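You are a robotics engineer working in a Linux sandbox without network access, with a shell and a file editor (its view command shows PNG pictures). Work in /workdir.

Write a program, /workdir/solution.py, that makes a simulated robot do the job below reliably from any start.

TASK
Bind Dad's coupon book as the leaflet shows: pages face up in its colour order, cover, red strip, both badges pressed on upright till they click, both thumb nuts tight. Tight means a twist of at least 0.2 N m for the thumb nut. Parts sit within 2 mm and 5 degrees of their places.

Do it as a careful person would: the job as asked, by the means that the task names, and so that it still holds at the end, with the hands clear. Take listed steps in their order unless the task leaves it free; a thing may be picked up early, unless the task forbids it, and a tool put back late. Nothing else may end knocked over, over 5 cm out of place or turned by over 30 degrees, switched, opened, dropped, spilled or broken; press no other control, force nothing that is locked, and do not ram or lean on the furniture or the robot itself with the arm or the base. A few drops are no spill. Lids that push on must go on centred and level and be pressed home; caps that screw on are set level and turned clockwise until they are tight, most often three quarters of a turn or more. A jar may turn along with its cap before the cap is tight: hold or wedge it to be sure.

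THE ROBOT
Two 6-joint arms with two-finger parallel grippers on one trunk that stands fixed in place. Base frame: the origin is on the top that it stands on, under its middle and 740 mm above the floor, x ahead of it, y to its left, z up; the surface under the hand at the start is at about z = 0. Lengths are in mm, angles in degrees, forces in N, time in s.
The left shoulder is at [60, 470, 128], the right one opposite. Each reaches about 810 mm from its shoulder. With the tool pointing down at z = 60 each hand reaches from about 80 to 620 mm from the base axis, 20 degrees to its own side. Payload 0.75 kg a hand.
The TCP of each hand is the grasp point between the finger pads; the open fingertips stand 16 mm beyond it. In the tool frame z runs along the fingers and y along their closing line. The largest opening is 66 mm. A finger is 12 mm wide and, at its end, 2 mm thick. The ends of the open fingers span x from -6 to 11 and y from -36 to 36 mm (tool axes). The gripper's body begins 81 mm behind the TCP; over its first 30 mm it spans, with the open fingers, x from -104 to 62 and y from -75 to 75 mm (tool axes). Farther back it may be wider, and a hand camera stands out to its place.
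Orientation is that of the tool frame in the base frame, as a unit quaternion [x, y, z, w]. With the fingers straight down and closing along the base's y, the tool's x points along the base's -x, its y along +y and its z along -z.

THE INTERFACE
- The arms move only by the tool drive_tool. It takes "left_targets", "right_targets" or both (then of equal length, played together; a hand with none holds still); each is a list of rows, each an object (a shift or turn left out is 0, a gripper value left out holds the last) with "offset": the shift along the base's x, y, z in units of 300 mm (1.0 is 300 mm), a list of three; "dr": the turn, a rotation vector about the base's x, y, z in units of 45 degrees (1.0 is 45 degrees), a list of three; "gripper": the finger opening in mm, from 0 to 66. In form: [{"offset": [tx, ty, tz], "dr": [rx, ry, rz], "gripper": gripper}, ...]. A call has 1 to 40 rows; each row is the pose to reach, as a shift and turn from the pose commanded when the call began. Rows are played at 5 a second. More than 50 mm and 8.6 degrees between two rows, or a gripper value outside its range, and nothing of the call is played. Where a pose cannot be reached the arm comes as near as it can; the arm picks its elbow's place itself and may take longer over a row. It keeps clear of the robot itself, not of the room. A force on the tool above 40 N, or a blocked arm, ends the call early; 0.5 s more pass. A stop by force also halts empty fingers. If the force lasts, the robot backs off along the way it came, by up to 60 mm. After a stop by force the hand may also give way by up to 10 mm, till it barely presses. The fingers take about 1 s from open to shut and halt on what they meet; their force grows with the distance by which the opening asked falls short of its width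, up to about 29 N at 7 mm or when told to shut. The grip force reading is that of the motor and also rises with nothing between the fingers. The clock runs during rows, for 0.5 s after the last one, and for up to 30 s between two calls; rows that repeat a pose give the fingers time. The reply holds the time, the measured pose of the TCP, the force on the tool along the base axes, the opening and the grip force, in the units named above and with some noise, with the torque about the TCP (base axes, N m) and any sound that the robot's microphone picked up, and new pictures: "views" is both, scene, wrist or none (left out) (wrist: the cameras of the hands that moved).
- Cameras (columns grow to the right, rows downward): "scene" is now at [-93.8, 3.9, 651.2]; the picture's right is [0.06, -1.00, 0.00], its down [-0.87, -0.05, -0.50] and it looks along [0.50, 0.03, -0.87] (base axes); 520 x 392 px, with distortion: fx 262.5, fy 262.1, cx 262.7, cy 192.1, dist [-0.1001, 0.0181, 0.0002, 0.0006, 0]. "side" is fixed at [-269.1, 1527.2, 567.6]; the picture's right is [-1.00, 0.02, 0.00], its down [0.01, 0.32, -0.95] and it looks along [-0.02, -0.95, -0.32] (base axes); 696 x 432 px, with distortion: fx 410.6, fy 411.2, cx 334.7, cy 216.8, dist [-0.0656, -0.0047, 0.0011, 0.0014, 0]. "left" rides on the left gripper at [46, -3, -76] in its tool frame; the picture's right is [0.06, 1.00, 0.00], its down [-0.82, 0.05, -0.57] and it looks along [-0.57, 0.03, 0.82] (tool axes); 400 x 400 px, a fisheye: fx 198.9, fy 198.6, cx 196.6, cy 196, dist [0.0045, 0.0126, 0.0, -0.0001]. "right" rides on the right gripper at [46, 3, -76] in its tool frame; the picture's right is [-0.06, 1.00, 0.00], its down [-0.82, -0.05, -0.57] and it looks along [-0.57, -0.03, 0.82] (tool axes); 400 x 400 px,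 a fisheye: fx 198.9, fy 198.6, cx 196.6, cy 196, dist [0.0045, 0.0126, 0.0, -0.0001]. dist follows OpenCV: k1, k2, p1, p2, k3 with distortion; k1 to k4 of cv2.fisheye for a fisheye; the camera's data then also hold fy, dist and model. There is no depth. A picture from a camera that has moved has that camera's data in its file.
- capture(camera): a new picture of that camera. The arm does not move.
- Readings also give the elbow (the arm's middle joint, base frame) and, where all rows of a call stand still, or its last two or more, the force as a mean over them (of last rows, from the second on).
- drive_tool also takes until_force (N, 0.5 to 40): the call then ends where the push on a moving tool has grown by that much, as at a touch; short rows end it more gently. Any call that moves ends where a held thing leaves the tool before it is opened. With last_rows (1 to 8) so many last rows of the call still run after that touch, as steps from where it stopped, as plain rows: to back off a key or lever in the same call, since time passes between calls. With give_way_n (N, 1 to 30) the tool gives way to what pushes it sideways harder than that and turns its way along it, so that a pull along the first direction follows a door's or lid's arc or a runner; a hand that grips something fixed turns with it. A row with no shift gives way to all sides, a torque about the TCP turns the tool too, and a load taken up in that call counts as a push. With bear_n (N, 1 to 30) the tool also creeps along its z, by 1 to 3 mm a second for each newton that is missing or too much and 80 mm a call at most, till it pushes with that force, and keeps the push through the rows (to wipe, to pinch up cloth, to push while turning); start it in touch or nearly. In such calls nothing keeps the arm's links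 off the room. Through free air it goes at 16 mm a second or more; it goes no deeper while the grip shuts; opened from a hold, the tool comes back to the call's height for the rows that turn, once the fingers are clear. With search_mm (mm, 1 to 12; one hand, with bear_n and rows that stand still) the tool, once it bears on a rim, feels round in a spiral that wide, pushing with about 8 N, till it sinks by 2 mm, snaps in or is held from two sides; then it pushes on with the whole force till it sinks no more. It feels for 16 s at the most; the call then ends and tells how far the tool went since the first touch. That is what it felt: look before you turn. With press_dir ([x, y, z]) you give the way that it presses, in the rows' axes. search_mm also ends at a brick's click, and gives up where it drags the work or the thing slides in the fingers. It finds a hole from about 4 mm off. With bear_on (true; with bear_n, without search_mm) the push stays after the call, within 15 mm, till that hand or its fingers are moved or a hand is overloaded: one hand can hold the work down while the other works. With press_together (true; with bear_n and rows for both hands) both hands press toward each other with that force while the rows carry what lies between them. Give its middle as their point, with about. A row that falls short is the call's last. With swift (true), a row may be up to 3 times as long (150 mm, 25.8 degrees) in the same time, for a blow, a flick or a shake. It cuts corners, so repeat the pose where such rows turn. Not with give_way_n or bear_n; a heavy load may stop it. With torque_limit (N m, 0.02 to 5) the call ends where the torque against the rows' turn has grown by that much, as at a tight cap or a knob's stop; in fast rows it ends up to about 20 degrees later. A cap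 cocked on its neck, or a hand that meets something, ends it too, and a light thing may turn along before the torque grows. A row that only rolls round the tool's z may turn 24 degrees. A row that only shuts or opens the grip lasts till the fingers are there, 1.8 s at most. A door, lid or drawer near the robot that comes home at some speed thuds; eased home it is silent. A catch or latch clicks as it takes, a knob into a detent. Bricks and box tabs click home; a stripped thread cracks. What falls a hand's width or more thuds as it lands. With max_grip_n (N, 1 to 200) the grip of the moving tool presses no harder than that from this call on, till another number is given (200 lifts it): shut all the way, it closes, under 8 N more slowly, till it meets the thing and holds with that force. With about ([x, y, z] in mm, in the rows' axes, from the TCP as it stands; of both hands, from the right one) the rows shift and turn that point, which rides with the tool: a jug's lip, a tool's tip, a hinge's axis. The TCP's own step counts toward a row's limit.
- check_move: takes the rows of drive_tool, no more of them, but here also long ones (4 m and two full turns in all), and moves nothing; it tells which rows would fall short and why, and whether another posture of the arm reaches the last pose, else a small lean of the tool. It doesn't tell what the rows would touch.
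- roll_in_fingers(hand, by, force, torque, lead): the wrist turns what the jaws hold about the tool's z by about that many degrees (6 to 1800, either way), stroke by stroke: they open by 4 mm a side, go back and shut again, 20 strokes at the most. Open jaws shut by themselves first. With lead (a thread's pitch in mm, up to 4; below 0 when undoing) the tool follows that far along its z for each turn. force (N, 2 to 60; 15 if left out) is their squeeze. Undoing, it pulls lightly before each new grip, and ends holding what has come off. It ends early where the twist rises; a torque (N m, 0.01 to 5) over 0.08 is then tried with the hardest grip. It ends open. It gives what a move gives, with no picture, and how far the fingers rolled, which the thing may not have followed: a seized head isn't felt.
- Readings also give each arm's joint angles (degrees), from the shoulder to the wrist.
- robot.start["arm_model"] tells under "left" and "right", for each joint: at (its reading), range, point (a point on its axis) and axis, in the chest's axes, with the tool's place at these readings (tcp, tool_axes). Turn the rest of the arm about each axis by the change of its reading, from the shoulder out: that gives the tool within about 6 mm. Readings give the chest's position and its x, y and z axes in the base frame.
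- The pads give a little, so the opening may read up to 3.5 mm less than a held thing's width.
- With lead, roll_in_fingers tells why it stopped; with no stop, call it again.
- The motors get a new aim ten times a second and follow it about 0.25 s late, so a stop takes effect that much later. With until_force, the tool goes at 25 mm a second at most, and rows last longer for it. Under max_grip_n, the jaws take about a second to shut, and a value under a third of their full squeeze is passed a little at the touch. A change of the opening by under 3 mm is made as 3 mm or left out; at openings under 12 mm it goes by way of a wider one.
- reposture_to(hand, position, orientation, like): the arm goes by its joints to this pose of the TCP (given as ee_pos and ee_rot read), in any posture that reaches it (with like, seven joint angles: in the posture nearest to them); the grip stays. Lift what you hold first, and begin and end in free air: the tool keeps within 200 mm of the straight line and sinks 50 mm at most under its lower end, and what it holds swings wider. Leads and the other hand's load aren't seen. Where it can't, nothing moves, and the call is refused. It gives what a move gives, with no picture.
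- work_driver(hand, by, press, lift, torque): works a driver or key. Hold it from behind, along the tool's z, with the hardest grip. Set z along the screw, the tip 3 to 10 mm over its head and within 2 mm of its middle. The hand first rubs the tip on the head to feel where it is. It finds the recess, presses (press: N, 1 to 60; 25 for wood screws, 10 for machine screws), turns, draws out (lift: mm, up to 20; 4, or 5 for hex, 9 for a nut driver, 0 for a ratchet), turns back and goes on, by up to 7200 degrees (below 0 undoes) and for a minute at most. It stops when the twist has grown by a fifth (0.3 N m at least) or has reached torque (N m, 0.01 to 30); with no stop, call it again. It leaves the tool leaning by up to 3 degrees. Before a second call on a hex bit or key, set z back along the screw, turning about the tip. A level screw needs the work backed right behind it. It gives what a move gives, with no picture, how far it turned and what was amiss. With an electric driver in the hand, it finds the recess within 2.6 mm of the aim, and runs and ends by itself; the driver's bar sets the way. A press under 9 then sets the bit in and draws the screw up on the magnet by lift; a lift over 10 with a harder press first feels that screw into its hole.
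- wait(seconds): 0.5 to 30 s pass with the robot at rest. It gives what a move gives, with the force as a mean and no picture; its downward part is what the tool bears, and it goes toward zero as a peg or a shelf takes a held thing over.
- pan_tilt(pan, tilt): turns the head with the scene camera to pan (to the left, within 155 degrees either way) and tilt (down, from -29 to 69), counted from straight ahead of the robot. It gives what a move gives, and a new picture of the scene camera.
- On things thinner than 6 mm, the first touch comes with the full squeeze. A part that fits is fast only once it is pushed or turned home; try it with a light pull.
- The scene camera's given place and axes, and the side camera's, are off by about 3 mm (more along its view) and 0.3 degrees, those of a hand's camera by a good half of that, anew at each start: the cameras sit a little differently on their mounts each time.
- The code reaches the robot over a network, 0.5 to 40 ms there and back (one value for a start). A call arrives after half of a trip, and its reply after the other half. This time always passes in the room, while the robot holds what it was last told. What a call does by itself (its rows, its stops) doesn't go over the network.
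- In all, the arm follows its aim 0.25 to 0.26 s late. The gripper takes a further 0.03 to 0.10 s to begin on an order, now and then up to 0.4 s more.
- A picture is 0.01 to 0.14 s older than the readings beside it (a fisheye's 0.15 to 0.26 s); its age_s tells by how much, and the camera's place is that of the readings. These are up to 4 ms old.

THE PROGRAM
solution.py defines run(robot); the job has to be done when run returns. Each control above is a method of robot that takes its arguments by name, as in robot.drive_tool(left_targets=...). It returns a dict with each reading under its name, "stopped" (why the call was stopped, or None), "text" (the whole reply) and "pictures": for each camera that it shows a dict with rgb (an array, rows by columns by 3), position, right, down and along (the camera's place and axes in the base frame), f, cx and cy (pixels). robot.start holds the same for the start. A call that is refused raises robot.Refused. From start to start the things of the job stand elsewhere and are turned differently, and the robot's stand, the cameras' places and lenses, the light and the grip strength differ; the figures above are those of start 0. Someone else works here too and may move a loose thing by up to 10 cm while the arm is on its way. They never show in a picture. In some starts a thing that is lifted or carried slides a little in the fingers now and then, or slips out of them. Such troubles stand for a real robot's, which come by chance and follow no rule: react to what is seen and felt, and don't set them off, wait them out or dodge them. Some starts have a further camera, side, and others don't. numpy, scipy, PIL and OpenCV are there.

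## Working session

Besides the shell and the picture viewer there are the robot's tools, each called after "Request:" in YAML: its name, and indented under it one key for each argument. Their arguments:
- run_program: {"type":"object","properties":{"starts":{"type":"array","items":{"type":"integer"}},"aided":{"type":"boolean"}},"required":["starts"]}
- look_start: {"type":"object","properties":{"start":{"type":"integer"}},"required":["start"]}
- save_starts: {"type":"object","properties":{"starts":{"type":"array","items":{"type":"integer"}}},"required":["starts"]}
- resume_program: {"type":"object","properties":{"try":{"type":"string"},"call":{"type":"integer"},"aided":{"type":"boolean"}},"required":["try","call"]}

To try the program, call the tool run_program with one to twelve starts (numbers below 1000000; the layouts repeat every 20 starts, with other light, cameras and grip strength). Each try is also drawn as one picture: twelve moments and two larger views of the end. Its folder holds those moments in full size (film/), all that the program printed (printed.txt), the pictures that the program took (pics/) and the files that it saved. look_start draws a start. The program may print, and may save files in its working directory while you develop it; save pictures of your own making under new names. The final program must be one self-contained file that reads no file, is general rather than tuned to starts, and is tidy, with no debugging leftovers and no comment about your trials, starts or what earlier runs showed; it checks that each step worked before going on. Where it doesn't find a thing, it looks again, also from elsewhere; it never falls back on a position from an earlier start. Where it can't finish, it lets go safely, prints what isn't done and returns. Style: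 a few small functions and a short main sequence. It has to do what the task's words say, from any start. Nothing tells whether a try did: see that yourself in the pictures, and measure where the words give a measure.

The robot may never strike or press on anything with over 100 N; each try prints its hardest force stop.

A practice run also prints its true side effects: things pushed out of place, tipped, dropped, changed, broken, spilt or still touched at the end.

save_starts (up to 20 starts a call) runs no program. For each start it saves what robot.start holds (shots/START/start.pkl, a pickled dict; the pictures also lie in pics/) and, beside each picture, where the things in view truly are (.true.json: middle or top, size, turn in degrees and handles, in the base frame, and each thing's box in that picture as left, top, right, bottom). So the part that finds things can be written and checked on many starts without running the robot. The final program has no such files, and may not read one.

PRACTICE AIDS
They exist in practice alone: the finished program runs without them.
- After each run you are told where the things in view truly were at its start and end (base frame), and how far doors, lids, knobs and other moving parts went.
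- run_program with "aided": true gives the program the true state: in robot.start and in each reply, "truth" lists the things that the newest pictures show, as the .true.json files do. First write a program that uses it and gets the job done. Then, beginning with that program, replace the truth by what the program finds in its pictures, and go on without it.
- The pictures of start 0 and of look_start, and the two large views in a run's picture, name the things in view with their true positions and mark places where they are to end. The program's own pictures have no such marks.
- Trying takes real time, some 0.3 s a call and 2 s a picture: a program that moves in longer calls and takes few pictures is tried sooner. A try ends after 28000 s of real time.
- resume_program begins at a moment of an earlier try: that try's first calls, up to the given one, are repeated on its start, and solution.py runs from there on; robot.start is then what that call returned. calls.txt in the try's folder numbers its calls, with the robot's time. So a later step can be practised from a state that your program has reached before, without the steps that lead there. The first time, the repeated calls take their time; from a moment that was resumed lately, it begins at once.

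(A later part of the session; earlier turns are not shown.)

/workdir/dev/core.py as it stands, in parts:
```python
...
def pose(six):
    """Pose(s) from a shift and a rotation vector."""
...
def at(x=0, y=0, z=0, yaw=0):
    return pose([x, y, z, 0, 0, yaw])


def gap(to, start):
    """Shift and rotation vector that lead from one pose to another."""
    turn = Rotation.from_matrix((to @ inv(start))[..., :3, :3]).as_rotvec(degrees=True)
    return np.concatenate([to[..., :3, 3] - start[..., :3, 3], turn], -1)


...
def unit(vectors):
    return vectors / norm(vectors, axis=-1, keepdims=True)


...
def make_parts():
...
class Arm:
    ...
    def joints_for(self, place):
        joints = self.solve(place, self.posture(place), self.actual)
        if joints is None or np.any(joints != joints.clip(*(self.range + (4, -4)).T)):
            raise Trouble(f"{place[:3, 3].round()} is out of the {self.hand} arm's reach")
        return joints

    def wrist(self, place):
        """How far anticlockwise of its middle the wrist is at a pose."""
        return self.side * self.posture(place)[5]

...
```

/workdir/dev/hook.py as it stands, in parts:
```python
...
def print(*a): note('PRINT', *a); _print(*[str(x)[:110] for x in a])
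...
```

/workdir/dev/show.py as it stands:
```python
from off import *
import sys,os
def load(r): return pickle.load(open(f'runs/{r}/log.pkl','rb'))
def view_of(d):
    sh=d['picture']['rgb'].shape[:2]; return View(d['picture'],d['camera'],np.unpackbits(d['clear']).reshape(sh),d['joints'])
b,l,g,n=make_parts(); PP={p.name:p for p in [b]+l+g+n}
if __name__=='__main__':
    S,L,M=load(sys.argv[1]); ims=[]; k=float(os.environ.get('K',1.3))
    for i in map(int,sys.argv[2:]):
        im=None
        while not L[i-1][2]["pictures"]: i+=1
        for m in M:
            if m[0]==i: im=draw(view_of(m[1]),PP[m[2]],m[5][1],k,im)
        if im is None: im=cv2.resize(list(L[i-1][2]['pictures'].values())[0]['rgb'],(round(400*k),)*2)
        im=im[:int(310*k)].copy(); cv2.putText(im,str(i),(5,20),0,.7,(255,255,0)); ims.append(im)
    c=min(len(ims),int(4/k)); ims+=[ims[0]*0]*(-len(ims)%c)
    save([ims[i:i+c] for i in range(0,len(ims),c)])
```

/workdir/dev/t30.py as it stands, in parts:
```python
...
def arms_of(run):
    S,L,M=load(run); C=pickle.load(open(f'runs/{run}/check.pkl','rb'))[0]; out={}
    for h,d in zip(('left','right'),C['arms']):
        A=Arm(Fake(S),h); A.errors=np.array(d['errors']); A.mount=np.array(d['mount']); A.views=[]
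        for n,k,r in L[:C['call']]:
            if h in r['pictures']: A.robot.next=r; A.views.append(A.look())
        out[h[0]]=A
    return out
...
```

```bash
cd /workdir && cat src/p2.py src/p4.py; cat dev/hook.py dev/build.sh dev/ed.py
```

```text
# ------------------------------------------------------------------ vision

# log(red / green), log(blue / green) and log(brightness) of things, plain and with sheen
COLOURS = {
    "red": [(1.05, 0.03, 4.2), (0.84, 0, 4.4), (0.5, 0.05, 4.85)],
    "orange": [(0.47, -0.78, 4.6), (0.42, -0.58, 4.95)],
    "yellow": [(0.11, -0.95, 4.7), (0.1, -0.58, 5.2)],
    "green": [(-0.55, -0.6, 4.5), (-0.36, -0.38, 4.9)],
    "blue": [(-0.62, 0.4, 4.8), (-0.4, 0.33, 5.1)],
    "white": [(-0.02, 0.06, 4.9), (-0.02, 0.06, 5.25)],
    "black": [(-0.02, 0.08, 3.8), (0, 0.1, 4.3)],
    "brass": [(0.23, -0.82, 4.1), (0.17, -0.77, 4.9)],
    "mat": [(-0.25, -0.07, 4.35), (-0.18, -0.05, 4.85)],
    "wood": [(0.12, -0.22, 4.2), (0.08, -0.14, 4.9), (0.25, -0.36, 4.7)],
}
LOOK_ALIKES = {"brass": ["yellow", "orange"], "yellow": ["brass"], "orange": ["brass"], "black": ["white"]}


def likeness(rgb, colour):
    """From 1 where pixels clearly have this colour to -1 where they clearly have another."""
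    log = np.log(np.maximum(rgb, 0) + 10)
    tone = np.stack([log[..., 0] - log[..., 1], log[..., 2] - log[..., 1], log.mean(-1)], -1)
    own, other = (np.min([norm((tone - sample) * (1, 1, 0.3), axis=-1)
                          for name in names for sample in COLOURS[name]], 0)
                  for names in ([colour], set(COLOURS) - {colour, *LOOK_ALIKES.get(colour, [])}))
    return np.clip(3 * (other - own) / (other + own), -1, 1)


@dataclass
class View:
    """A picture, the pose of its camera, and which of its pixels show the room."""
    picture: dict
    camera: np.ndarray
    clear: np.ndarray
    joints: np.ndarray = None

    def pixels(self, points):
        return project(self.picture, carry(inv(self.camera), points))

    def sample(self, pixels):
        u, v = np.moveaxis(pixels.astype(np.float32), -1, 0)
        return (cv2.remap(self.picture["rgb"].astype(np.float32), u, v, cv2.INTER_CUBIC),
                cv2.remap(self.clear, u, v, cv2.INTER_NEAREST))

    def hide(self, corners):
        cv2.fillConvexPoly(self.clear, cv2.convexHull(self.pixels(corners).round().astype(np.int32)), 0)


def project(picture, points):
    """Pixels of points that are given in the camera's frame."""
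    off_axis, k = norm(points[..., :2], axis=-1, keepdims=True) + 1e-9, picture["dist"]
    r = np.arctan2(off_axis, points[..., 2:])
    if picture["model"] != "fisheye":
        r = np.tan(r)
    bent = points[..., :2] / off_axis * (r + k[0] * r ** 3 + k[1] * r ** 5)
    return bent * (picture["f"], picture["fy"]) + (picture["cx"], picture["cy"])


def camera_of(picture):
    axes = np.array([picture["right"], picture["down"], picture["along"]]).T
    return pose([*picture["position"], *Rotation.from_matrix(axes).as_rotvec(degrees=True)])


def grid(reach, step):
    """Points that cover a square or rectangle round the origin, as rows and columns."""
    x, y = np.meshgrid(*(np.arange(-n, n + 1) * step for n in np.broadcast_to(reach, 2) // step))
    return np.stack([x, y, 0 * x], -1)


def stencil(polygon, yaw, reach, step):
    """How much of each cell of a grid a turned polygon covers."""
    cells = 2 * (reach // step) + 1
    fine = np.zeros((cells * 5,) * 2, np.float32)
    corners = polygon @ at(yaw=yaw)[:2, :2].T * 5 / step + len(fine) // 2
    cv2.fillPoly(fine, [corners.round().astype(np.int32)], 1)
    return cv2.resize(fine, (cells, cells), interpolation=cv2.INTER_AREA)


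def spot(view, part, near, reach):
    """The score (1 at best) and rough pose of what looks most like the part near a pose."""
    step, half = (1, 18) if part.small else (2, 90)
    points, inner = grid(np.add(reach, half), step), slice(half // step, -half // step)
    rgb, clear = view.sample(view.pixels(carry(near, points)))
    colour = (likeness(rgb, part.colour) * clear).astype(np.float32)
    if part.small:
        shade = (np.log(rgb[10:-10, 10:-10].clip(0) + 10) @ part.tint).astype(np.float32)
    matches = []
    for yaw in np.arange(-part.symmetry / 2, part.symmetry / 2, 12 if part.small else 3):
        inside = stencil(part.outline, yaw, half, step)
        outside = cv2.dilate(inside, np.ones((7, 7))) - inside
        scores = cv2.matchTemplate(colour, inside / inside.sum() - outside / outside.sum(), cv2.TM_CCORR) / 2
        if part.small:
            mark = stencil(part.mark, yaw, half - 10, step)
            shape = cv2.matchTemplate(shade, mark, cv2.TM_CCOEFF_NORMED)
            strength = cv2.matchTemplate(shade, mark, cv2.TM_CCOEFF) / mark.sum()
            scores = (scores + np.minimum(shape, 6 * strength) * clear[inner, inner]) / 2
        _, score, _, (column, row) = cv2.minMaxLoc(scores)
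        matches.append((score, *points[inner, inner][row, column], yaw))
    score, *where = max(matches)
    return score, near @ at(*where)


def rim(polygon):
    """Points along a polygon, equally many on each side, and its outward direction at each."""
    points, outward, count = [], [], 120 // len(polygon)
    for start, side in zip(polygon, np.roll(polygon, -1, 0) - polygon):
        shares = np.linspace(0, 1, min(count, int(norm(side) / 2) + 1) + 2)[1:-1]
        points += [(*(start + side * share), 0) for share in shares]
        outward += [(side[1], -side[0], 0)] * len(shares)
    return np.array(points), unit(np.array(outward))


class Edges:
    """Where the edges of a thing truly run, looked for across the expected ones by reach pixels.

    A good edge is sharp, is no thin printed line, and is where the thing's colour ends.
    """

    def __init__(self, view, place, points, outward, colour, reach):
        pixels = view.pixels(carry(place, points))
        along = unit(view.pixels(carry(place, points + np.cross(outward, (0, 0, 0.1)))) - pixels)
        across, steps = along[:, ::-1] * (1, -1), np.arange(-reach - 5, reach + 5, 0.25)
        path = pixels[:, None] + across[:, None] * steps[:, None]
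        rgb, clear = zip(*(view.sample(path + along[:, None] * side) for side in (-1, 0, 1)))
        rgb, clear = np.mean(rgb, 0), np.all(clear, 0)
        sharp = norm(fall(rgb, 3, 3), axis=2)
        lasting = np.minimum(norm(fall(rgb, 10, 10), axis=2), norm(fall(rgb, 5, 8 + reach), axis=2))
        like = likeness(rgb, colour)
        merit = (np.tanh(np.minimum(sharp, lasting) / 30)
                 + 0.4 * np.minimum(fall(like, 5, 5), fall(like, 5, 8 + reach)))
        before, after = np.roll(sharp, 1, 1), np.roll(sharp, -1, 1)
        peaks = (sharp > np.maximum(before, after)) & (merit > 0.3) & (abs(steps) <= reach) & clear
        exact = np.where(peaks, steps + (after - before) / (2 * sharp - before - after).clip(1e-6) / 8, 100)
        found = exact[np.arange(len(points)), (100 * peaks + merit - 0.7 * (steps / reach) ** 2).argmax(1)]
        shown = clear[:, abs(steps) <= 3].all(1)
        self.view, self.points, self.across = view, points[shown], across[shown]
        self.pixels = (pixels + across * found[:, None])[shown]

    def misses(self, place):
        """By how many pixels the edges of the thing at this place miss those that were found."""
        return ((self.view.pixels(carry(place, self.points)) - self.pixels) * self.across).sum(1)


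def fall(rows, behind, ahead):
    return np.roll(rows, behind, 1) - np.roll(rows, -ahead, 1)


def trace(view, part, place, reach):
    """The part's edges that show crisply: its mark, and its rim where the side below is hidden."""
    points, outward = rim(part.outline)
    far = (((inv(place) @ view.camera)[:3, 3] - points) * outward).sum(1) < 0
    edges = [(points[far], outward[far])] + ([rim(part.mark[::-1])] if part.small else [])
    return Edges(view, place, *np.concatenate(edges, 1), part.colour, reach)


def refine(view, part, guess, spread):
    """Fit the part's edges to the picture. Gives the share of them that fit, and the pose."""
    fits = []
    for reaches in (4, 3, 2), (12, 8, 4, 2):
        change = np.zeros(6)
        for reach in reaches:
            edges = trace(view, part, guess @ pose(change), reach)
            change = adjust(lambda six: edges.misses(guess @ pose(six)),
                            change, spread, (reach / 2, reach / 4, reach / 6))
        place = guess @ pose(change)
        fits.append(((abs(edges.misses(place)) < 1).sum() / max(len(edges.points), 30), place))
    return max(fits, key=lambda fit: fit[0])


# ----------------------------------------------------------- finding things

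LYING = np.array([5, 5, 1, 0.3, 0.3, 10])       # leeway of a pose that is being refined
UNSURE = np.array([20, 20, 20, 6, 6, 10])
LEVEL = np.array([20, 20, 10, 0.3, 0.3, 10])
TABLE_MIDDLE, TABLE_REACH = (310, 0), (180, 560)
PADS = np.array([(x, y, 0) for x in (-6, -4, -2) for y in (-33, 33)])


def calibrate(arm, views, parts):
    """Fit the arm's errors so that its views agree on the parts and on the open fingertips."""
    sightings = []
    for view in views:
        for index, part in enumerate(parts):
            if norm(part.place[:2, 3] - view.camera[:2, 3]) < 240:
                share, place = refine(view, part, spot(view, part, part.place, 70)[1], UNSURE)
                if share > 0.7:
                    sightings.append((trace(view, part, place, 2), index))
        sightings.append((Edges(view, arm.actual(view.joints), PADS, unit(PADS * (0, -1, 0)), "black", 12), None))

    def errors(values):
        arm.errors = values[:24].reshape(4, 6)
        places = [part.place @ at(*shift) for part, shift in zip(parts, values[24:].reshape(-1, 4))]
        for view in views:
            view.camera = arm.camera(view.joints)
        return np.concatenate([edges.misses(arm.actual(edges.view.joints) if index is None else places[index])
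                               for edges, index in sightings])

    spread = np.r_[ERROR_SPREAD.ravel(), (8, 8, 0.1, 3) * len(parts)]
    values = adjust(errors, 0 * spread, spread, (30, 20, 10, 5, 3, 2, 1, 1, 0.5, 0.5))
    fitting = abs(errors(values)) < 1
    note("cal", arm.hand, len(sightings), len(fitting), fitting.mean(), arm.errors.ravel())
    return fitting.sum() > 600 and fitting.mean() > 0.6


def tour(arm, parts):
    """Views of the arm's side of the table and of its middle, with the hand turned every way."""
    side = arm.side
    x, y = np.mean([part.place[:2, 3] for part in parts if part.place[1, 3] * side > 0], 0)
    for place in (at(x, y, 190), at(x, y, 100, 80 * side), at(260, 60 * side, 150, 70 * side),
                  at(280, 0, 120), at(300, 60 * side, 130, -90 * side),
                  at(x - 30, y - 50 * side, 140, -175 * side), at(x, y, 100, -80 * side)):
        yield arm.look_from(place)


def head_view(robot):
    picture = robot.pan_tilt(pan=0, tilt=62)["pictures"]["scene"]
    return View(picture, camera_of(picture), np.ones(picture["rgb"].shape[:2], np.uint8))


def contrast(view, place):
    """How much print shows round a place."""
    return view.sample(view.pixels(carry(place, grid((30, 6), 1))))[0].std((0, 1)).sum()


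def overview(view, parts):
    """Find the parts roughly. Of the two black ones, the cover is that with the print."""
    board, cover = (part for part in parts if part.colour == "black")
    for order in parts, parts[1:] + parts[:1]:
        view.clear[:] = 1
        for part in order:
            score, place = spot(view, part, at(*TABLE_MIDDLE, part.rest + part.thickness), TABLE_REACH)
            part.place = at(*place[:3, 3]) if part.small else place
            view.hide(part.corners(8))
            note("scene", part.name, score, part.place)
        if contrast(view, cover.place) > contrast(view, board.place):
            return


def survey(arms, parts):
    """Find the parts, and let each arm learn its errors from the sheets."""
    sheets = [part for part in parts if not part.small]
    for arm in arms:
        arm.park()
    for arm in arms:
        for _ in range(3):
            overview(head_view(arm.robot), parts)
            learnt = calibrate(arm, list(tour(arm, sheets[1:])), sheets)
            arm.errors *= learnt
            arm.park()
            if learnt:
                break
        else:
            raise Trouble(f"the {arm.hand} hand's camera does not show the parts")


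def sight(view, part, reach, spread):
    """Look for a part at and near its last place. If it shows clearly, note its place."""
    fits = []
    for guess in part.place, spot(view, part, part.place, reach)[1]:
        share, place = refine(view, part, guess, spread)
        rgb, clear = view.sample(view.pixels(carry(place, rim(0.8 * part.outline)[:1])))
        note("  see", part.name, (likeness(rgb, part.colour) * clear).mean(), share, place, gap(place, part.place))
        if share > 0.6 and (likeness(rgb, part.colour) * clear).sum() > -0.3 * clear.sum():
            fits.append((share, place))
    if fits:
        _, part.place = max(fits, key=lambda fit: fit[0])
    return bool(fits)


def right_way_round(views, part):
    """Of a sheet's pose and its half turn, that with the posts at the spine or the print below it."""
    def evidence(view, place):
        if part.name == "back board":
            tips = np.vstack([grid(2, 1) + (*post, POST_TOP - 3) for post in POSTS])
            rgb, clear = view.sample(view.pixels(carry(place @ inv(part.seat), tips)))
            return ((likeness(rgb, "brass") + 1) * clear).mean()
        return contrast(view, place @ at(0, -17 - part.seat[1, 3]))

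    note("  facing", [[round(float(evidence(view, place)), 2) for view in views] for place in (part.place, part.place @ at(yaw=180))])
    return max(part.place, part.place @ at(yaw=180), key=lambda place: sum(evidence(view, place) for view in views))


def measure(arm, part):
    """Measure a part's pose in two views that cross. Tells whether it was near its last place."""
    spread, sightings = LEVEL if part.small else UNSURE, []
    for yaw, shift in (90, 35), (0, 10), (45, 25), (135, 0):
        part.place = level(part.place)
        view = arm.look_from(arm.handiest(part.place @ at(yaw=yaw)) @ at(shift, 0, 55))
        if sight(view, part, 60, spread):
            sightings = sightings[-1:] + [trace(view, part, part.place, 2)]
        if len(sightings) == 2:
            def misses(six):
                return np.concatenate([edges.misses(part.place @ pose(six)) for edges in sightings])
            change = adjust(misses, np.zeros(6), spread, (10, 5, 2, 1, 0.5))
            note(" measured", part.name, np.mean(abs(misses(change)) < 1), (part.place @ pose(change))[:3, 3], yaw_of(part.place @ pose(change)), (part.place @ pose(change))[2, :2] * 57.3)
            if np.mean(abs(misses(change)) < 1) > 0.6:
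                part.place = part.place @ pose(change)
                if np.ptp(part.corners()[:, 2]) < 4:
                    part.place = level(part.place)
                if not part.small:
                    part.place = right_way_round([edges.view for edges in sightings], part)
                return True
    return False


def locate(arm, part, book):
    """Measure a part. If it has moved, look for it from higher up and with the head camera."""
    height = part.seat[2, 3] if part in book.bound else TRAY + part.thickness
    last = at(*part.place[:2, 3], height)
    others = book.loose if part in book.bound else book.loose + book.bound
    ruled_out = [other.corners(5) for other in others if other is not part]
    for attempt in range(6):
        if measure(arm, part):
            return
        if attempt % 2:
            arm.park()
            view, near, reach = head_view(arm.robot), at(*TABLE_MIDDLE, height), np.add(TABLE_REACH, 60)
        else:
            view, near, reach = arm.look_from(arm.handiest(last @ at(z=170, yaw=30 * attempt))), last, 140
        for corners in ruled_out * (attempt != 2):
            view.hide(corners)
        score, part.place = spot(view, part, near, reach)
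        note("SEARCH", part.name, score, part.place)
        ruled_out.append(part.corners())
    part.place = last
    raise Trouble(f"the {part.name} is not to be seen")


def locate_book(arm, book):
    """Measure the book by its top sheet, or by its badges once both are on."""
    if len(book.fittings) < 2:
        return locate(arm, book.sheets[-1], book)
    star, heart = book.fittings[:2]
    for badge in star, heart:
        locate(arm, badge, book)
    x, y = gap(heart.place, star.place)[:2]
    middle = at(*(star.place + heart.place)[:3, 3] / 2, np.degrees(np.arctan2(y, x)))
    for part in book.bound:
        part.place = middle @ at(*-(star.seat + heart.seat)[:3, 3] / 2) @ part.seat




import pickle, traceback
np.set_printoptions(precision=2, suppress=True, linewidth=200)
LOG = []; NOTES = []; CHECK = {}; KNOWN = ['', 'clock', 'chest position', 'chest axes', 'head pan, tilt', 'truth', 'pictures', 'text', 'stopped', 'stops so far']
def note(*a):
    NOTES.append(' '.join(str(x) for x in [len(LOG), *[gap(x, np.eye(4)) if getattr(x, "shape", 0) == (4, 4) else round(float(x), 2) if isinstance(x, (float, np.floating)) else x for x in a]]))
_print = print
def print(*a): note('PRINT', *a); _print(*[str(x)[:110] for x in a])
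def checkpoint(arms, book):
    L = lambda a: None if a is None else np.round(a, 6).tolist()
    CHECK[len(book.bound)] = dict(call=len(LOG), bound=len(book.bound), site=L(book.site), places=[L(p.place) for p in book.bound + book.loose],
        arms=[{k: L(getattr(a, k)) for k in ('errors', 'mount', 'drag', 'lead', 'goal', 'aim')} for a in arms])
    note('CHECKPOINT', len(book.bound))
FITS = []; _refine = refine
def refine(view, part, guess, spread):
    out = _refine(view, part, guess, spread)
    FITS.append((len(LOG), dict(picture=view.picture, camera=view.camera.copy(), clear=np.packbits(view.clear), joints=view.joints), part.name, guess, spread, out)); return out
class Spy:
    def __init__(s, robot): s.robot, s.start, s.Refused = robot, robot.start, robot.Refused
    def __getattr__(s, name):
        def call(**kw):
            r = getattr(s.robot, name)(**kw); LOG.append((name, kw, r))
            if r['stopped']: note('STOPPED', r['stopped'])
            for l in r['text'].split('\n'):
                if l.split(':')[0] not in KNOWN and not l.startswith(('left_', 'right_', 'stopped')) and 'picture' not in l and 'joints allow' not in l: note('TEXT', l[:300])
            return r
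        return call
_run = run
def run(robot):
    try: _run(Spy(robot))
    except Exception: note(traceback.format_exc()); _print(traceback.format_exc()[-400:])
    finally:
        pickle.dump((robot.start, LOG, FITS), open('log.pkl', 'wb')); pickle.dump(CHECK, open('check.pkl', 'wb')); open('notes.txt', 'w').write('\n'.join(NOTES) + '\n')
#!/bin/bash
# usage: build.sh [extra dev files]  -> solution.py
cd /workdir; cat src/p?.py > dev/core.py; cat dev/core.py "$@" > solution.py
import re
def sub(p,*pairs):
    p='/workdir/src/'+p+'.py'; s=open(p).read()
    for a,b in zip(pairs[::2],pairs[1::2]):
        assert s.count(a)==1,(p,a,s.count(a)); s=s.replace(a,b)
    open(p,'w').write(s)
def put(p,name,text):
    "replace a def (top level or method) by text"
    p='/workdir/src/'+p+'.py'; s=open(p).read()
    m=re.search(r'^( *)def '+name+r'\(.*?\n(?=\n+(?!\1 )(?: *\S|\Z)|\Z)',s,re.S|re.M); assert m,name
    open(p,'w').write(s[:m.start()]+text.strip('\n')+'\n'+s[m.end():] if text else s[:m.start()]+s[m.end():].lstrip('\n'))
```

```bash
cd /workdir && grep -h "twisted\|steadied" runs/029_start*/notes.txt | sed 's/np.float64//g' | python3 -c "
import sys,re
for l in sys.stdin:
    print(re.sub(r'\(?(-?\d+\.\d\d)\d*(e-\d+)?\)?',r'\1',l.rstrip()))
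" | head -70; grep -h -i "crack\|strip.*thread" runs/0*/notes.txt | head; cat dev/t30.py | head -30
```

```text
584   steadied [  -1.05   -2.97    3.14   15.32  -53.33 -131.57] [ 79.69  12.25 122.1  -69.8   20.23 -85.26]
592   twisted [0.04, 0.18, 0.16, 0.17, 0.26, 0.24, 0.29, 0.33]
763   steadied [  1.84  -0.78   3.29  18.07  52.56 132.45] [44.53 36.06 80.97 51.98 67.08 75.58]
770   twisted [0.08, 0.09, -0.02, -0.07, 0.16, 0.28, 0.38]
800   steadied [   0.9    -3.4     3.4    17.94  -52.46 -131.69] [ 80.64  15.51 116.81 -64.4   23.45 -88.49]
810   twisted [0.27, 0.17, 0.07, -0.00, 0.05, 0.15, 0.15, 0.27, 0.34, 0.34]
605   steadied [  -0.42   -1.79    2.27   19.01  -52.59 -136.25] [ 84.59  16.54 115.36 -66.92  23.05 -89.53]
611   twisted [0.15, 0.19, 0.24, 0.23, 0.29, 0.30]
765   steadied [  2.81  -1.81   3.3    6.8   52.67 125.5 ] [49.06 31.76 88.92 51.07 55.81 77.91]
770   twisted [-0.04, 0.09, 0.25, 0.29, 0.37]
800   steadied [   0.43   -2.22    3.4    29.04  -48.46 -138.78] [ 87.78  22.4  105.34 -59.61  33.55 -88.51]
750   steadied [   1.31   -3.54    2.21   17.27  -53.19 -133.07] [ 85.52  14.81 118.75 -72.26  17.91 -89.86]
757   twisted [-0.13, -0.06, 0.11, 0.19, 0.18, 0.28, 0.34]
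895   steadied [  3.43  -2.35   2.88  17.91  52.01 132.02] [49.72 36.25 81.3  43.78 61.46 75.98]
911   twisted [0.04, -0.09, 0.01, -0.03, 0.00, 0.01, 0.04, -0.02, 0.01, 0.07, 0.02, -0.06, 0.05, -0.04, -0.06, 0.04]
945   steadied [  4.93  -2.95   3.33  21.55  52.66 134.52] [50.13 40.09 74.72 43.69 64.45 76.62]
961   twisted [0.01, -0.00, -0.03, 0.03, -0.01, 0.03, 0.01, 0.02, 0.04, 0.00, 0.06, 0.03, 0.02, 0.02, 0.03, 0.04]
1009   steadied [  4.43  -2.78   3.78  20.36  52.8  133.94] [50.46 40.22 74.43 43.62 63.82 76.76]
1025   twisted [0.01, -0.00, 0.00, 0.02, 0.00, 0.01, 0.01, 0.04, 0.14, 0.09, 0.11, 0.18, 0.19, 0.23, 0.26, 0.28]
1054   steadied [   3.46   -6.89    2.04   15.19  -55.58 -129.82] [ 84.42  18.75 113.44 -73.87  16.77 -89.62]
1063   twisted [0.18, 0.14, 0.08, -0.07, -0.03, 0.18, 0.20, 0.32, 0.31]
546   steadied [  -0.59   -1.3     2.1     7.34  -54.   -127.74] [ 78.33   8.91 127.59 -81.66  14.18 -81.4 ]
562   twisted [-0.07, -0.06, 0.01, -0.03, -0.06, 0.03, 0.00, -0.05, -0.05, 0.02, 0.00, -0.01, 0.02, -0.02, -0.07, -0.03]
597   steadied [   1.68   -3.09    2.69    2.63  -54.15 -125.32] [ 75.32   8.76 127.83 -85.24   9.72 -83.13]
613   twisted [-0.07, -0.02, -0.06, -0.08, -0.04, -0.07, -0.01, -0.06, -0.02, -0.04, -0.06, -0.01, -0.03, -0.02, -0.01, -0.01]
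663   steadied [   1.08   -3.41    2.59    2.29  -54.99 -125.34] [ 74.96   9.15 127.71 -92.57   9.05 -76.53]
679   twisted [-0.02, 0.01, -0.10, -0.00, 0.00, -0.08, 0.02, -0.03, -0.07, -0.00, -0.06, -0.06, 0.02, -0.03, -0.02, -0.08]
715   steadied [   1.03   -2.64    3.      5.34  -54.81 -126.39] [ 76.46  10.13 125.98 -83.76  11.94 -82.19]
719   twisted [0.12, 0.26, 0.28, 0.30]
821   steadied [  0.72  -4.41   2.85  29.83  49.29 136.41] [47.23 42.53 69.7  45.93 77.13 74.22]
837   twisted [-0.04, -0.02, -0.06, -0.03, 0.00, -0.01, 0.00, 0.04, 0.02, -0.01, 0.01, 0.02, 0.02, 0.03, 0.01, 0.03]
898   steadied [  2.66  -3.88   3.47  27.01  50.02 136.95] [47.28 41.37 71.63 46.14 74.52 76.12]
905   twisted [0.13, -0.05, -0.00, 0.04, 0.18, 0.30, 0.29]
936   steadied [   1.15   -6.21    2.46   10.5   -55.23 -129.05] [ 79.41  13.81 120.64 -77.39  16.83 -84.15]
940   twisted [0.08, 0.23, 0.32, 0.28]
628   steadied [   0.71   -0.48   -0.9    17.3   -52.2  -131.85] [ 82.8   14.96 118.23 -68.8   22.72 -82.91]
644   twisted [-0.02, -0.03, -0.06, -0.03, -0.03, -0.02, -0.01, -0.03, -0.04, 0.00, -0.00, 0.01, -0.05, -0.00, 0.04, 0.01]
681   steadied [  -0.97   -1.53   -0.56    9.76  -53.45 -128.25] [ 79.47  12.21 122.56 -73.17  15.79 -84.67]
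697   twisted [0.03, 0.00, -0.01, 0.04, 0.02, 0.02, 0.05, 0.02, 0.00, 0.01, 0.00, -0.00, -0.01, 0.01, 0.01, -0.01]
733   steadied [   0.69   -2.27   -0.08    1.03  -54.13 -124.45] [ 72.17   9.84 126.59 -81.64   5.41 -87.9 ]
749   twisted [0.00, 0.02, 0.01, 0.03, 0.04, -0.00, 0.00, 0.02, 0.05, 0.03, 0.01, 0.01, 0.03, -0.02, 0.02, -0.01]
785   steadied [   0.98   -3.25   -0.03   -0.32  -54.05 -122.25] [ 71.54  10.12 126.34 -85.64   4.73 -84.39]
801   twisted [0.01, -0.02, -0.02, 0.02, -0.02, -0.04, -0.00, 0.01, 0.09, 0.32, 0.09, 0.10, 0.09, 0.10, 0.12, 0.10]
838   steadied [   1.63   -2.98    0.26    4.59  -54.56 -125.43] [ 73.57  11.22 124.54 -80.38   8.54 -85.9 ]
850   twisted [0.04, 0.03, 0.05, 0.06, 0.04, 0.12, 0.16, 0.17, 0.24, 0.23, 0.31, 0.40]
617   steadied [  -1.76   -1.17   -0.71   18.46  -52.34 -133.69] [ 83.51  14.11 118.43 -66.39  26.42 -86.89]
633   twisted [0.04, 0.16, 0.18, 0.21, 0.21, 0.25, 0.28, 0.26, 0.21, -0.00, -0.06, 0.13, -0.13, -0.04, -0.09, -0.09]
684   steadied [   0.08   -1.09   -0.43   12.75  -53.29 -130.92] [ 80.68  13.57 119.39 -67.09  21.23 -91.54]
687   twisted [0.21, 0.33, 0.36]
762   steadied [  0.92  -0.81   0.36  30.16  47.06 137.99] [48.22 45.49 62.89 46.47 79.29 76.68]
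778   twisted [0.00, -0.00, 0.01, -0.00, -0.04, 0.00, -0.01, -0.03, -0.03, -0.01, 0.04, 0.00, 0.00, 0.06, 0.01, 0.00]
879   steadied [  1.02  -1.42   0.61  27.99  48.47 137.43] [48.95 45.66 62.63 47.11 77.28 78.6 ]
884   twisted [0.14, 0.20, 0.28, 0.21, 0.35]
915   steadied [  -0.81   -1.81   -0.86    7.36  -53.9  -127.91] [  79.66   16.29  115.04  -61.65   18.5  -100.68]
918   twisted [0.25, 0.28, 0.33]
565   steadied [  -2.54   -1.94    2.93   -1.01  -53.51 -123.14] [  73.47   11.79  122.55  -61.99    6.07 -108.94]
581   twisted [0.04, -0.03, -0.00, -0.00, -0.03, -0.02, -0.04, 0.01, 0.02, 0.03, 0.05, -0.00, 0.05, 0.06, 0.04, 0.03]
618   steadied [  -0.96   -1.73    2.85   -3.55  -53.46 -122.07] [  71.56   11.76  122.8   -53.77    3.38 -120.42]
634   twisted [0.09, 0.02, 0.05, 0.03, 0.06, 0.04, 0.07, 0.04, 0.04, 0.05, 0.05, 0.01, 0.01, -0.00, -0.00, -0.03]
789   steadied [   2.78   -3.55    3.19  -11.12  -52.11 -115.85] [ 65.8   13.23 120.87  71.24   4.96 106.02]
794   twisted [0.26, 0.26, 0.36, 0.27, 0.31]
609   steadied [  -1.26   -1.27    1.74   16.74  -52.07 -131.8 ] [ 83.49  14.09 119.94 -69.18  22.39 -89.6 ]
625   twisted [-0.02, -0.00, -0.01, -0.00, -0.00, -0.00, -0.04, -0.01, -0.01, -0.04, -0.02, -0.02, -0.02, -0.03, -0.03, -0.03]
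675   steadied [  -2.48   -1.54    2.07   19.46  -51.62 -133.8 ] [ 84.53  15.69 117.39 -67.31  24.61 -90.15]
682   twisted [0.07, 0.16, 0.21, 0.18, 0.25, 0.30, 0.29]
816   steadied [  2.86  -1.74   2.23  17.58  51.33 132.71] [48.33 37.71 78.25 45.66 65.96 76.8 ]
832   twisted [0.01, 0.05, 0.01, 0.05, 0.04, 0.06, -0.01, 0.05, 0.04, 0.03, 0.01, 0.02, 0.06, 0.05, 0.03, 0.03]
879   steadied [  3.29  -2.62   1.7   19.27  51.95 133.55] [48.5  39.52 75.25 45.79 67.25 77.12]
895   twisted [0.06, 0.04, 0.03, 0.00, 0.04, 0.01, 0.02, 0.03, 0.01, -0.07, -0.03, 0.04, -0.00, 0.02, 0.04, 0.00]
930   steadied [  3.08  -2.22   1.76  19.18  52.32 133.39] [48.39 39.74 74.95 46.04 67.35 76.78]
from show import *
def arms_of(run):
    S,L,M=load(run); C=pickle.load(open(f'runs/{run}/check.pkl','rb'))[0]; out={}
    for h,d in zip(('left','right'),C['arms']):
        A=Arm(Fake(S),h); A.errors=np.array(d['errors']); A.mount=np.array(d['mount']); A.views=[]
        for n,k,r in L[:C['call']]:
            if h in r['pictures']: A.robot.next=r; A.views.append(A.look())
        out[h[0]]=A
    return out
if __name__=='__main__':
    rows=[]
    for s,h in (('37','l'),('39','r'),('22','l')):
        A=arms_of('029_start'+s)[h]; row=[]
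        for v in A.views[0],A.views[3]:
            k=4; im=cv2.resize(v.picture['rgb'],None,fx=k,fy=k,interpolation=cv2.INTER_CUBIC); P=A.actual(v.joints)
            for uv in v.pixels(carry(P,np.vstack([PADS,[(x,y,z) for x,z in ((-11,0),(6,0),(0,0)) for y in (-33,33)]]))): cv2.circle(im,tuple(((uv+.5)*k).astype(int)),2,(0,255,0),-1)
            row.append(im[130*k:210*k,105*k:295*k])
        rows.append(row)
        print(s,h,A.errors[3],[Edges(v,A.actual(v.joints),PADS,unit(PADS*(0,-1,0)),'black',12).misses(A.actual(v.joints)).round(1) for v in A.views[:4]])
    save(rows)Exception ignored on flushing sys.stdout:
BrokenPipeError: [Errno 32] Broken pipe
```

```bash
cd /workdir && cat dev/show.py | head -40; cat > dev/t31.py <<'EOF'
from t30 import *
for s in '34','36','37','20','22':
    AR=arms_of('029_start'+s); C=pickle.load(open(f'runs/029_start{s}/check.pkl','rb')); site=np.array(C[0]['site'])
    board,leaves,badges,nuts=make_parts()
    print(s,AR['l'].shoulder.round(),AR['r'].shoulder.round(),site[:3,3].round())
    for nut,b in zip(nuts,badges[::-1]):
        n,bp=site@nut.seat,site@b.seat
        x,y=away=unit(gap(bp,n)[:2])
        for h,o in ('lr','rl'):
            A=AR[h];O=AR[o]
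            f=A.wrist(at(*n[:3,3],np.degrees(np.arctan2(-y,-x))))
            out=[]
            for w in 0.6,0.8,1.2,1.8,3:
                xx,yy=w*away+(0,O.side)
                lean=at(yaw=np.degrees(np.arctan2(yy,xx)))@pose([0,0,0,0,42,0])
                try: out.append(O.joints_for(at(*bp[:3,3])@lean).round()[3:])
                except Trouble: out.append(None)
            print('  ',nut.name,h,n[:2,3].round(),bp[:2,3].round(),round(f),out)
EOF
dev/build.sh dev/hook.py; PYTHONPATH=$PYTHONPATH:dev python3 dev/t31.py
```

```text
from off import *
import sys,os
def load(r): return pickle.load(open(f'runs/{r}/log.pkl','rb'))
def view_of(d):
    sh=d['picture']['rgb'].shape[:2]; return View(d['picture'],d['camera'],np.unpackbits(d['clear']).reshape(sh),d['joints'])
b,l,g,n=make_parts(); PP={p.name:p for p in [b]+l+g+n}
if __name__=='__main__':
    S,L,M=load(sys.argv[1]); ims=[]; k=float(os.environ.get('K',1.3))
    for i in map(int,sys.argv[2:]):
        im=None
        while not L[i-1][2]["pictures"]: i+=1
        for m in M:
            if m[0]==i: im=draw(view_of(m[1]),PP[m[2]],m[5][1],k,im)
        if im is None: im=cv2.resize(list(L[i-1][2]['pictures'].values())[0]['rgb'],(round(400*k),)*2)
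        im=im[:int(310*k)].copy(); cv2.putText(im,str(i),(5,20),0,.7,(255,255,0)); ims.append(im)
    c=min(len(ims),int(4/k)); ims+=[ims[0]*0]*(-len(ims)%c)
    save([ims[i:i+c] for i in range(0,len(ims),c)])
34 [ 60. 470. 128.] [  60. -470.  128.] [235.   2.   0.]
   first thumb nut l [280. -18.] [181.  14.] 48 [array([-61.,  20., -95.]), array([-59.,  30., -88.]), array([-54.,  44., -79.]), array([-48.,  57., -73.]), array([-44.,  68., -68.])]
   first thumb nut r [280. -18.] [181.  14.] -82 [array([ -66.,   13., -101.]), array([-68.,  19., -94.]), array([-66.,  27., -87.]), array([-62.,  34., -83.]), array([-59.,  42., -79.])]
   second thumb nut l [190. -18.] [289.  14.] -87 [array([51., 58., 80.]), array([48., 67., 76.]), array([43., 82., 70.]), array([40., 97., 66.]), None]
   second thumb nut r [190. -18.] [289.  14.] 124 [array([55., 55., 79.]), array([53., 60., 77.]), array([50., 67., 73.]), array([47., 75., 70.]), array([45., 82., 67.])]
36 [ 60. 470. 128.] [  60. -470.  128.] [235.   6.   0.]
   first thumb nut l [280. -14.] [181.  18.] 48 [array([-64.,  22., -95.]), array([-62.,  32., -87.]), array([-57.,  47., -79.]), array([-51.,  59., -73.]), array([-47.,  71., -68.])]
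   first thumb nut r [280. -14.] [181.  18.] -82 [array([ -67.,   12., -103.]), array([-69.,  17., -95.]), array([-68.,  25., -88.]), array([-65.,  32., -84.]), array([-61.,  40., -80.])]
   second thumb nut l [190. -14.] [289.  18.] -87 [array([48., 60., 81.]), array([45., 70., 77.]), array([40., 85., 71.]), array([ 37., 101.,  67.]), None]
   second thumb nut r [190. -14.] [289.  18.] 124 [array([51., 52., 80.]), array([49., 57., 77.]), array([46., 64., 74.]), array([44., 71., 71.]), array([41., 79., 67.])]
37 [ 60. 470. 128.] [  60. -470.  128.] [235.   5.   0.]
   first thumb nut l [280. -15.] [181.  17.] 48 [array([ -65.,   21., -100.]), array([-63.,  30., -92.]), array([-58.,  45., -83.]), array([-52.,  58., -77.]), array([-48.,  70., -72.])]
   first thumb nut r [280. -15.] [181.  17.] -82 [array([ -70.,   11., -100.]), array([-70.,  17., -94.]), array([-67.,  25., -89.]), array([-63.,  32., -85.]), array([-59.,  40., -81.])]
   second thumb nut l [190. -15.] [289.  17.] -87 [array([46., 60., 77.]), array([43., 70., 73.]), array([39., 85., 67.]), array([ 36., 101.,  64.]), None]
   second thumb nut r [190. -15.] [289.  17.] 124 [array([56., 52., 74.]), array([54., 57., 72.]), array([51., 64., 69.]), array([48., 71., 66.]), array([45., 79., 63.])]
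20 [ 60. 470. 128.] [  60. -470.  128.] [235.  16.   0.]
   first thumb nut l [280.  -4.] [181.  28.] 47 [array([ -59.,   22., -104.]), array([-58.,  32., -96.]), array([-53.,  47., -87.]), array([-48.,  60., -81.]), array([-43.,  71., -76.])]
   first thumb nut r [280.  -4.] [181.  28.] -83 [array([-73.,  11., -92.]), array([-72.,  16., -88.]), array([-68.,  24., -83.]), array([-64.,  32., -79.]), array([-59.,  39., -76.])]
   second thumb nut l [190.  -4.] [289.  28.] -87 [array([50., 61., 76.]), array([47., 71., 72.]), array([43., 87., 66.]), array([ 41., 104.,  64.]), None]
   second thumb nut r [190.  -4.] [289.  28.] 124 [array([57., 53., 77.]), array([55., 58., 75.]), array([52., 65., 72.]), array([49., 72., 69.]), array([46., 79., 66.])]
22 [ 60. 470. 128.] [  60. -470.  128.] [235.   4.   0.]
   first thumb nut l [280. -16.] [181.  16.] 48 [array([-58.,  23., -97.]), array([-57.,  32., -89.]), array([-52.,  47., -80.]), array([-47.,  60., -74.]), array([-42.,  72., -68.])]
   first thumb nut r [280. -16.] [181.  16.] -82 [array([-71.,  11., -98.]), array([-71.,  16., -92.]), array([-69.,  24., -86.]), array([-65.,  31., -82.]), array([-61.,  39., -78.])]
   second thumb nut l [190. -16.] [289.  16.] -87 [array([51., 63., 82.]), array([48., 72., 78.]), array([44., 88., 72.]), array([ 42., 104.,  69.]), None]
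   second thumb nut r [190. -16.] [289.  16.] 124 [array([53., 51., 78.]), array([51., 56., 76.]), array([48., 63., 73.]), array([45., 70., 70.]), array([43., 78., 67.])]
```

```bash
cd /workdir && python3 - <<'EOF'
import glob,re,numpy as np
free=[];rows=[]
for f in glob.glob('runs/029_start*/notes.txt'):
    seq=[]
    for l in open(f):
        p=l.split()
        if len(p)>1 and p[1]=='sink': seq.append((int(p[0]),*map(float,p[2:])))
        elif seq:
            free.append(seq[0][3])
            for s in seq[1:]: rows.append((s[2]-seq[0][2],s[3],f[-17:-10],s[0]))
            seq=[]
print(np.percentile(free,[0,1,10,50,90,99,100]))
R=np.array([r[:2] for r in rows])
for lo,hi in (-9,1),(1,2),(2,3),(3,4.5),(4.5,20):
    m=(R[:,0]>lo)&(R[:,0]<=hi); print(lo,hi,m.sum(),np.percentile(R[m,1],[0,10,50,90,99,100]))
print([r for r in rows if r[1]>12 and r[0]<4.5])
EOF
```

```text
[-3.   0.9  2.3  3.9  4.9  6.2 14.5]
-9 1 226 [2.1  3.5  4.35 5.2  5.7  6.3 ]
1 2 76 [ 3.3    3.7    4.4    5.4    7.875 10.5  ]
2 3 48 [ 3.     3.4    4.55   7.56  12.785 14.9  ]
3 4.5 31 [ 4.2   6.8  10.8  14.5  21.73 23.2 ]
4.5 20 179 [ 5.7   10.08  13.5   17.32  20.966 30.7  ]
[(4.3, 14.5, 'start33', 316), (4.42, 12.7, 'start33', 505), (3.3200000000000003, 13.5, 'start36', 279), (3.52, 12.5, 'start35', 433), (3.29, 13.8, 'start22', 316), (3.63, 12.2, 'start22', 437), (4.17, 14.7, 'start25', 393), (4.16, 12.9, 'start38', 272), (4.0, 18.3, 'start37', 348), (2.6, 14.9, 'start37', 369), (4.170000000000001, 23.2, 'start37', 370)]
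```

```bash
cd /workdir && python3 - <<'EOF'
import glob,re,numpy as np,collections
D=collections.defaultdict(list)
for f in glob.glob('runs/02[6-9]_start*/notes.txt'):
    for l in open(f):
        m=re.match(r'(\d+)\s+held (.*?) (\d\.\d+|\d) \[',l)
        if m: D[m[2]].append((float(m[3]),f[5:-10],int(m[1])))
for k,v in D.items():
    v.sort(); print(k,len(v),np.median([x[0] for x in v]),v[:5])
EOF
grep -h " cal " runs/029_start*/notes.txt | cut -c1-200
```

```text
back board 28 0.94 [(0.89, '029_start29', 48), (0.9, '028_start20', 113), (0.9, '029_start24', 48), (0.9, '029_start35', 48), (0.91, '028_start20', 92)]
red page 62 0.96 [(0.94, '029_start35', 75), (0.95, '028_start24', 69), (0.95, '028_start24', 92), (0.95, '028_start24', 139), (0.95, '028_start26', 70)]
orange page 48 0.96 [(0.94, '028_start26', 108), (0.95, '028_start21', 119), (0.95, '028_start22', 102), (0.95, '028_start23', 98), (0.95, '028_start26', 100)]
yellow page 48 0.95 [(0.92, '029_start38', 156), (0.93, '028_start21', 154), (0.94, '028_start25', 141), (0.94, '028_start28', 137), (0.94, '028_start30', 146)]
green page 68 0.95 [(0.88, '028_start30', 184), (0.9, '029_start35', 208), (0.91, '029_start24', 247), (0.92, '028_start26', 176), (0.92, '028_start26', 184)]
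blue page 50 0.95 [(0.94, '028_start23', 207), (0.94, '028_start27', 224), (0.94, '028_start32', 224), (0.94, '028_start32', 236), (0.94, '029_start29', 210)]
white page 80 0.96 [(0.92, '029_start34', 301), (0.93, '028_start22', 238), (0.93, '029_start24', 429), (0.93, '029_start34', 283), (0.94, '029_start24', 318)]
cover 44 1.0 [(0.93, '028_start27', 321), (0.95, '028_start28', 299), (0.96, '028_start23', 279), (0.98, '028_start28', 290), (0.98, '028_start31', 291)]
strip 44 1.0 [(0.93, '029_start20', 338), (0.95, '028_start27', 350), (0.95, '028_start28', 341), (0.95, '028_start31', 329), (0.95, '029_start33', 356)]
star badge 72 1.0 [(0.75, '028_start23', 343), (0.78, '029_start24', 543), (0.78, '029_start24', 546), (0.79, '029_start25', 362), (0.81, '029_start24', 554)]
heart badge 120 0.93 [(0.33, '028_start23', 452), (0.37, '028_start23', 447), (0.4, '028_start23', 450), (0.4, '028_start23', 494), (0.43, '028_start23', 471)]
first thumb nut 86 0.97 [(0.43, '029_start33', 507), (0.63, '029_start33', 541), (0.63, '029_start33', 550), (0.67, '028_start26', 495), (0.67, '029_start33', 538)]
second thumb nut 84 0.93 [(0.33, '029_start33', 888), (0.6, '028_start27', 875), (0.6, '028_start27', 877), (0.6, '028_start30', 620), (0.6, '028_start30', 629)]
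17 cal left 23 1163 0.95 [-4.51 -2.86  2.05  0.06 -0.28  0.19  1.61  0.72 -0.46 -3.5  -1.27 -1.   -0.01  0.07 -0.09 -0.01  0.03 -0.   -1.52  0.14 -0.59 -0.17 -0.11 -0.05]
33 cal right 28 1256 0.99 [-1.23  0.31 -0.57 -0.27 -0.37 -0.05  0.73  0.04  0.6  -1.67 -0.91  5.18 -0.01 -0.06  0.02 -0.01  0.04 -0.   -0.67  0.14  0.21 -0.31 -0.11 -0.03]
17 cal left 24 1165 0.97 [-0.31  0.22  3.28 -0.12 -0.3   0.02  0.09  0.67  0.04  0.05  0.13  0.19 -0.02 -0.02 -0.05 -0.01  0.13  0.   -0.13  0.89 -0.81 -0.2  -0.12 -0.08]
33 cal right 26 1213 0.98 [-5.52  0.16 -1.27  0.11 -0.02 -0.26  1.9   0.19 -0.77 -3.36 -1.91 -1.69 -0.    0.03 -0.08  0.01 -0.03 -0.    0.88 -0.25  0.48 -0.14  0.02 -0.02]
17 cal left 21 1010 0.91 [ 1.95 -0.53 -2.77  0.01  0.24 -0.05 -2.21  0.16 -1.71  3.77  4.11  0.    0.01 -0.14 -0.22 -0.01 -0.17 -0.01 -1.38  0.54  0.57 -0.07 -0.26 -0.17]
33 cal right 26 1140 0.97 [-0.35 -0.75 -1.54 -0.14 -0.53 -0.03 -0.23  0.19 -0.4   0.41 -0.15  0.39 -0.05  0.   -0.19 -0.03 -0.09  0.   -0.49  0.84  0.22 -0.27  0.07  0.06]
17 cal left 22 1049 0.96 [ 4.68 -0.26 -0.57 -0.08  0.32 -0.27 -0.1   0.07 -0.92 -1.94  2.36  0.85  0.02  0.07 -0.13  0.02 -0.15  0.01 -1.9   0.96  1.26 -0.02 -0.09 -0.04]
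33 cal right 25 1278 0.97 [ 0.41  0.22  3.14 -0.13 -0.26  0.02 -0.34  0.13  0.33 -0.97 -0.79  1.42 -0.02  0.04 -0.   -0.01  0.01 -0.01  0.54  0.46 -0.76 -0.33 -0.    0.  ]
17 cal left 25 1097 0.97 [ 2.04  2.8   0.67 -0.04 -0.35 -0.09 -0.26 -0.19  0.49  0.24 -2.04 -3.12 -0.    0.08 -0.05  0.01 -0.04  0.01 -1.94 -0.45 -0.67 -0.13 -0.09 -0.01]
33 cal right 24 994 0.98 [ 1.84  0.28  1.33 -0.01 -0.06  0.09 -0.56 -0.01 -0.24  1.35 -0.12 -1.35 -0.01  0.01 -0.1   0.   -0.04  0.    0.69 -0.47 -0.7   0.11  0.11  0.06]
17 cal left 24 1122 0.96 [-1.75  1.93 -0.15 -0.21  0.01  0.1   0.4  -0.25  0.36  0.58 -0.15 -6.04 -0.02  0.1   0.   -0.   -0.06  0.   -0.94  0.45  0.71 -0.31  0.    0.07]
33 cal right 28 1320 0.96 [ 0.5   2.65 -2.57  0.17 -0.18  0.06  0.46  0.53 -1.3  -0.68  3.3  -1.75 -0.01  0.09 -0.15 -0.02 -0.06  0.    2.91  0.81  0.45 -0.22  0.08 -0.  ]
17 cal left 25 1197 0.95 [-4.44 -1.35 -1.05  0.13 -0.17  0.21  1.26 -0.06  0.58 -2.07 -2.99 -0.34  0.   -0.04  0.01 -0.   -0.   -0.01 -0.2   0.26  1.33  0.05  0.14  0.11]
33 cal right 27 1236 0.98 [ 2.37  0.1  -0.66 -0.05 -0.26  0.15  0.39  0.51 -0.42 -1.6   1.66 -0.58  0.03  0.05 -0.13  0.01  0.08 -0.   -0.29 -0.45 -1.09 -0.41 -0.01 -0.01]
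17 cal left 24 1175 0.95 [-1.46 -1.84 -0.18  0.25 -0.15  0.04  1.21 -0.08  0.36 -2.61  0.07  0.59  0.02  0.07  0.02  0.01  0.01 -0.01  0.68 -0.64 -0.08 -0.07 -0.01 -0.02]
33 cal right 23 1136 0.98 [-2.55 -1.93  3.52 -0.07  0.09 -0.18 -0.71 -0.54  0.67  2.33  0.14 -1.03  0.01 -0.02  0.01  0.02  0.15  0.02  0.75 -0.35 -1.26 -0.28  0.1   0.05]
17 cal left 23 1150 0.97 [-0.76  3.86 -0.72 -0.25 -0.02  0.08 -0.36 -0.26 -0.26  1.09 -0.34  0.22 -0.01  0.07 -0.08 -0.01 -0.04 -0.   -2.72  0.35  0.25 -0.23  0.04  0.07]
33 cal right 23 1075 0.98 [-0.96  0.31 -0.34 -0.19  0.47 -0.05  0.24 -0.56 -0.57  0.72 -0.6  -0.88 -0.    0.01 -0.09  0.02  0.04  0.01  0.91  1.14  1.45 -0.21  0.24  0.15]
17 cal left 25 1224 0.93 [-0.5  -2.18  2.82 -0.02 -0.34 -0.02  1.17  0.19  0.57 -2.25 -0.91  3.58 -0.02  0.12 -0.1  -0.02  0.05 -0.   -2.97 -0.18 -2.03 -0.19  0.17  0.14]
33 cal right 24 1072 0.99 [-1.31 -1.99  1.71 -0.06 -0.3  -0.11 -0.71 -0.01  0.    2.47  0.21  2.76 -0.01  0.04 -0.1   0.    0.02  0.01  0.4  -1.14 -2.22 -0.11  0.16  0.13]
17 cal left 23 1143 0.94 [ 2.79 -3.37  0.01  0.14 -0.54 -0.2   0.54  0.2   0.75 -2.02  0.72  2.67 -0.02  0.06  0.05 -0.02  0.01 -0.   -2.19  1.99  2.47 -0.12  0.04  0.03]
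33 cal right 25 1118 0.98 [-0.29 -1.13  0.61  0.01 -0.02 -0.    0.77 -0.12 -0.29 -1.32 -0.73  1.47  0.02  0.02 -0.15  0.01 -0.02 -0.    1.03 -0.13 -0.12 -0.02  0.07  0.04]
17 cal left 23 1122 0.96 [ 2.92  1.61  1.14 -0.28 -0.36 -0.14 -0.44  0.52 -0.45  0.8  -0.73  1.66 -0.03  0.14 -0.11 -0.03 -0.12 -0.   -0.73  1.28  1.15 -0.16 -0.   -0.  ]
33 cal right 24 1105 0.99 [-2.73  0.05 -0.29 -0.08 -0.05 -0.14  0.56 -0.   -0.16 -0.89 -3.25 -0.37  0.01 -0.02 -0.07  0.02  0.1   0.01 -0.73  2.13  3.82 -0.35  0.11  0.08]
```

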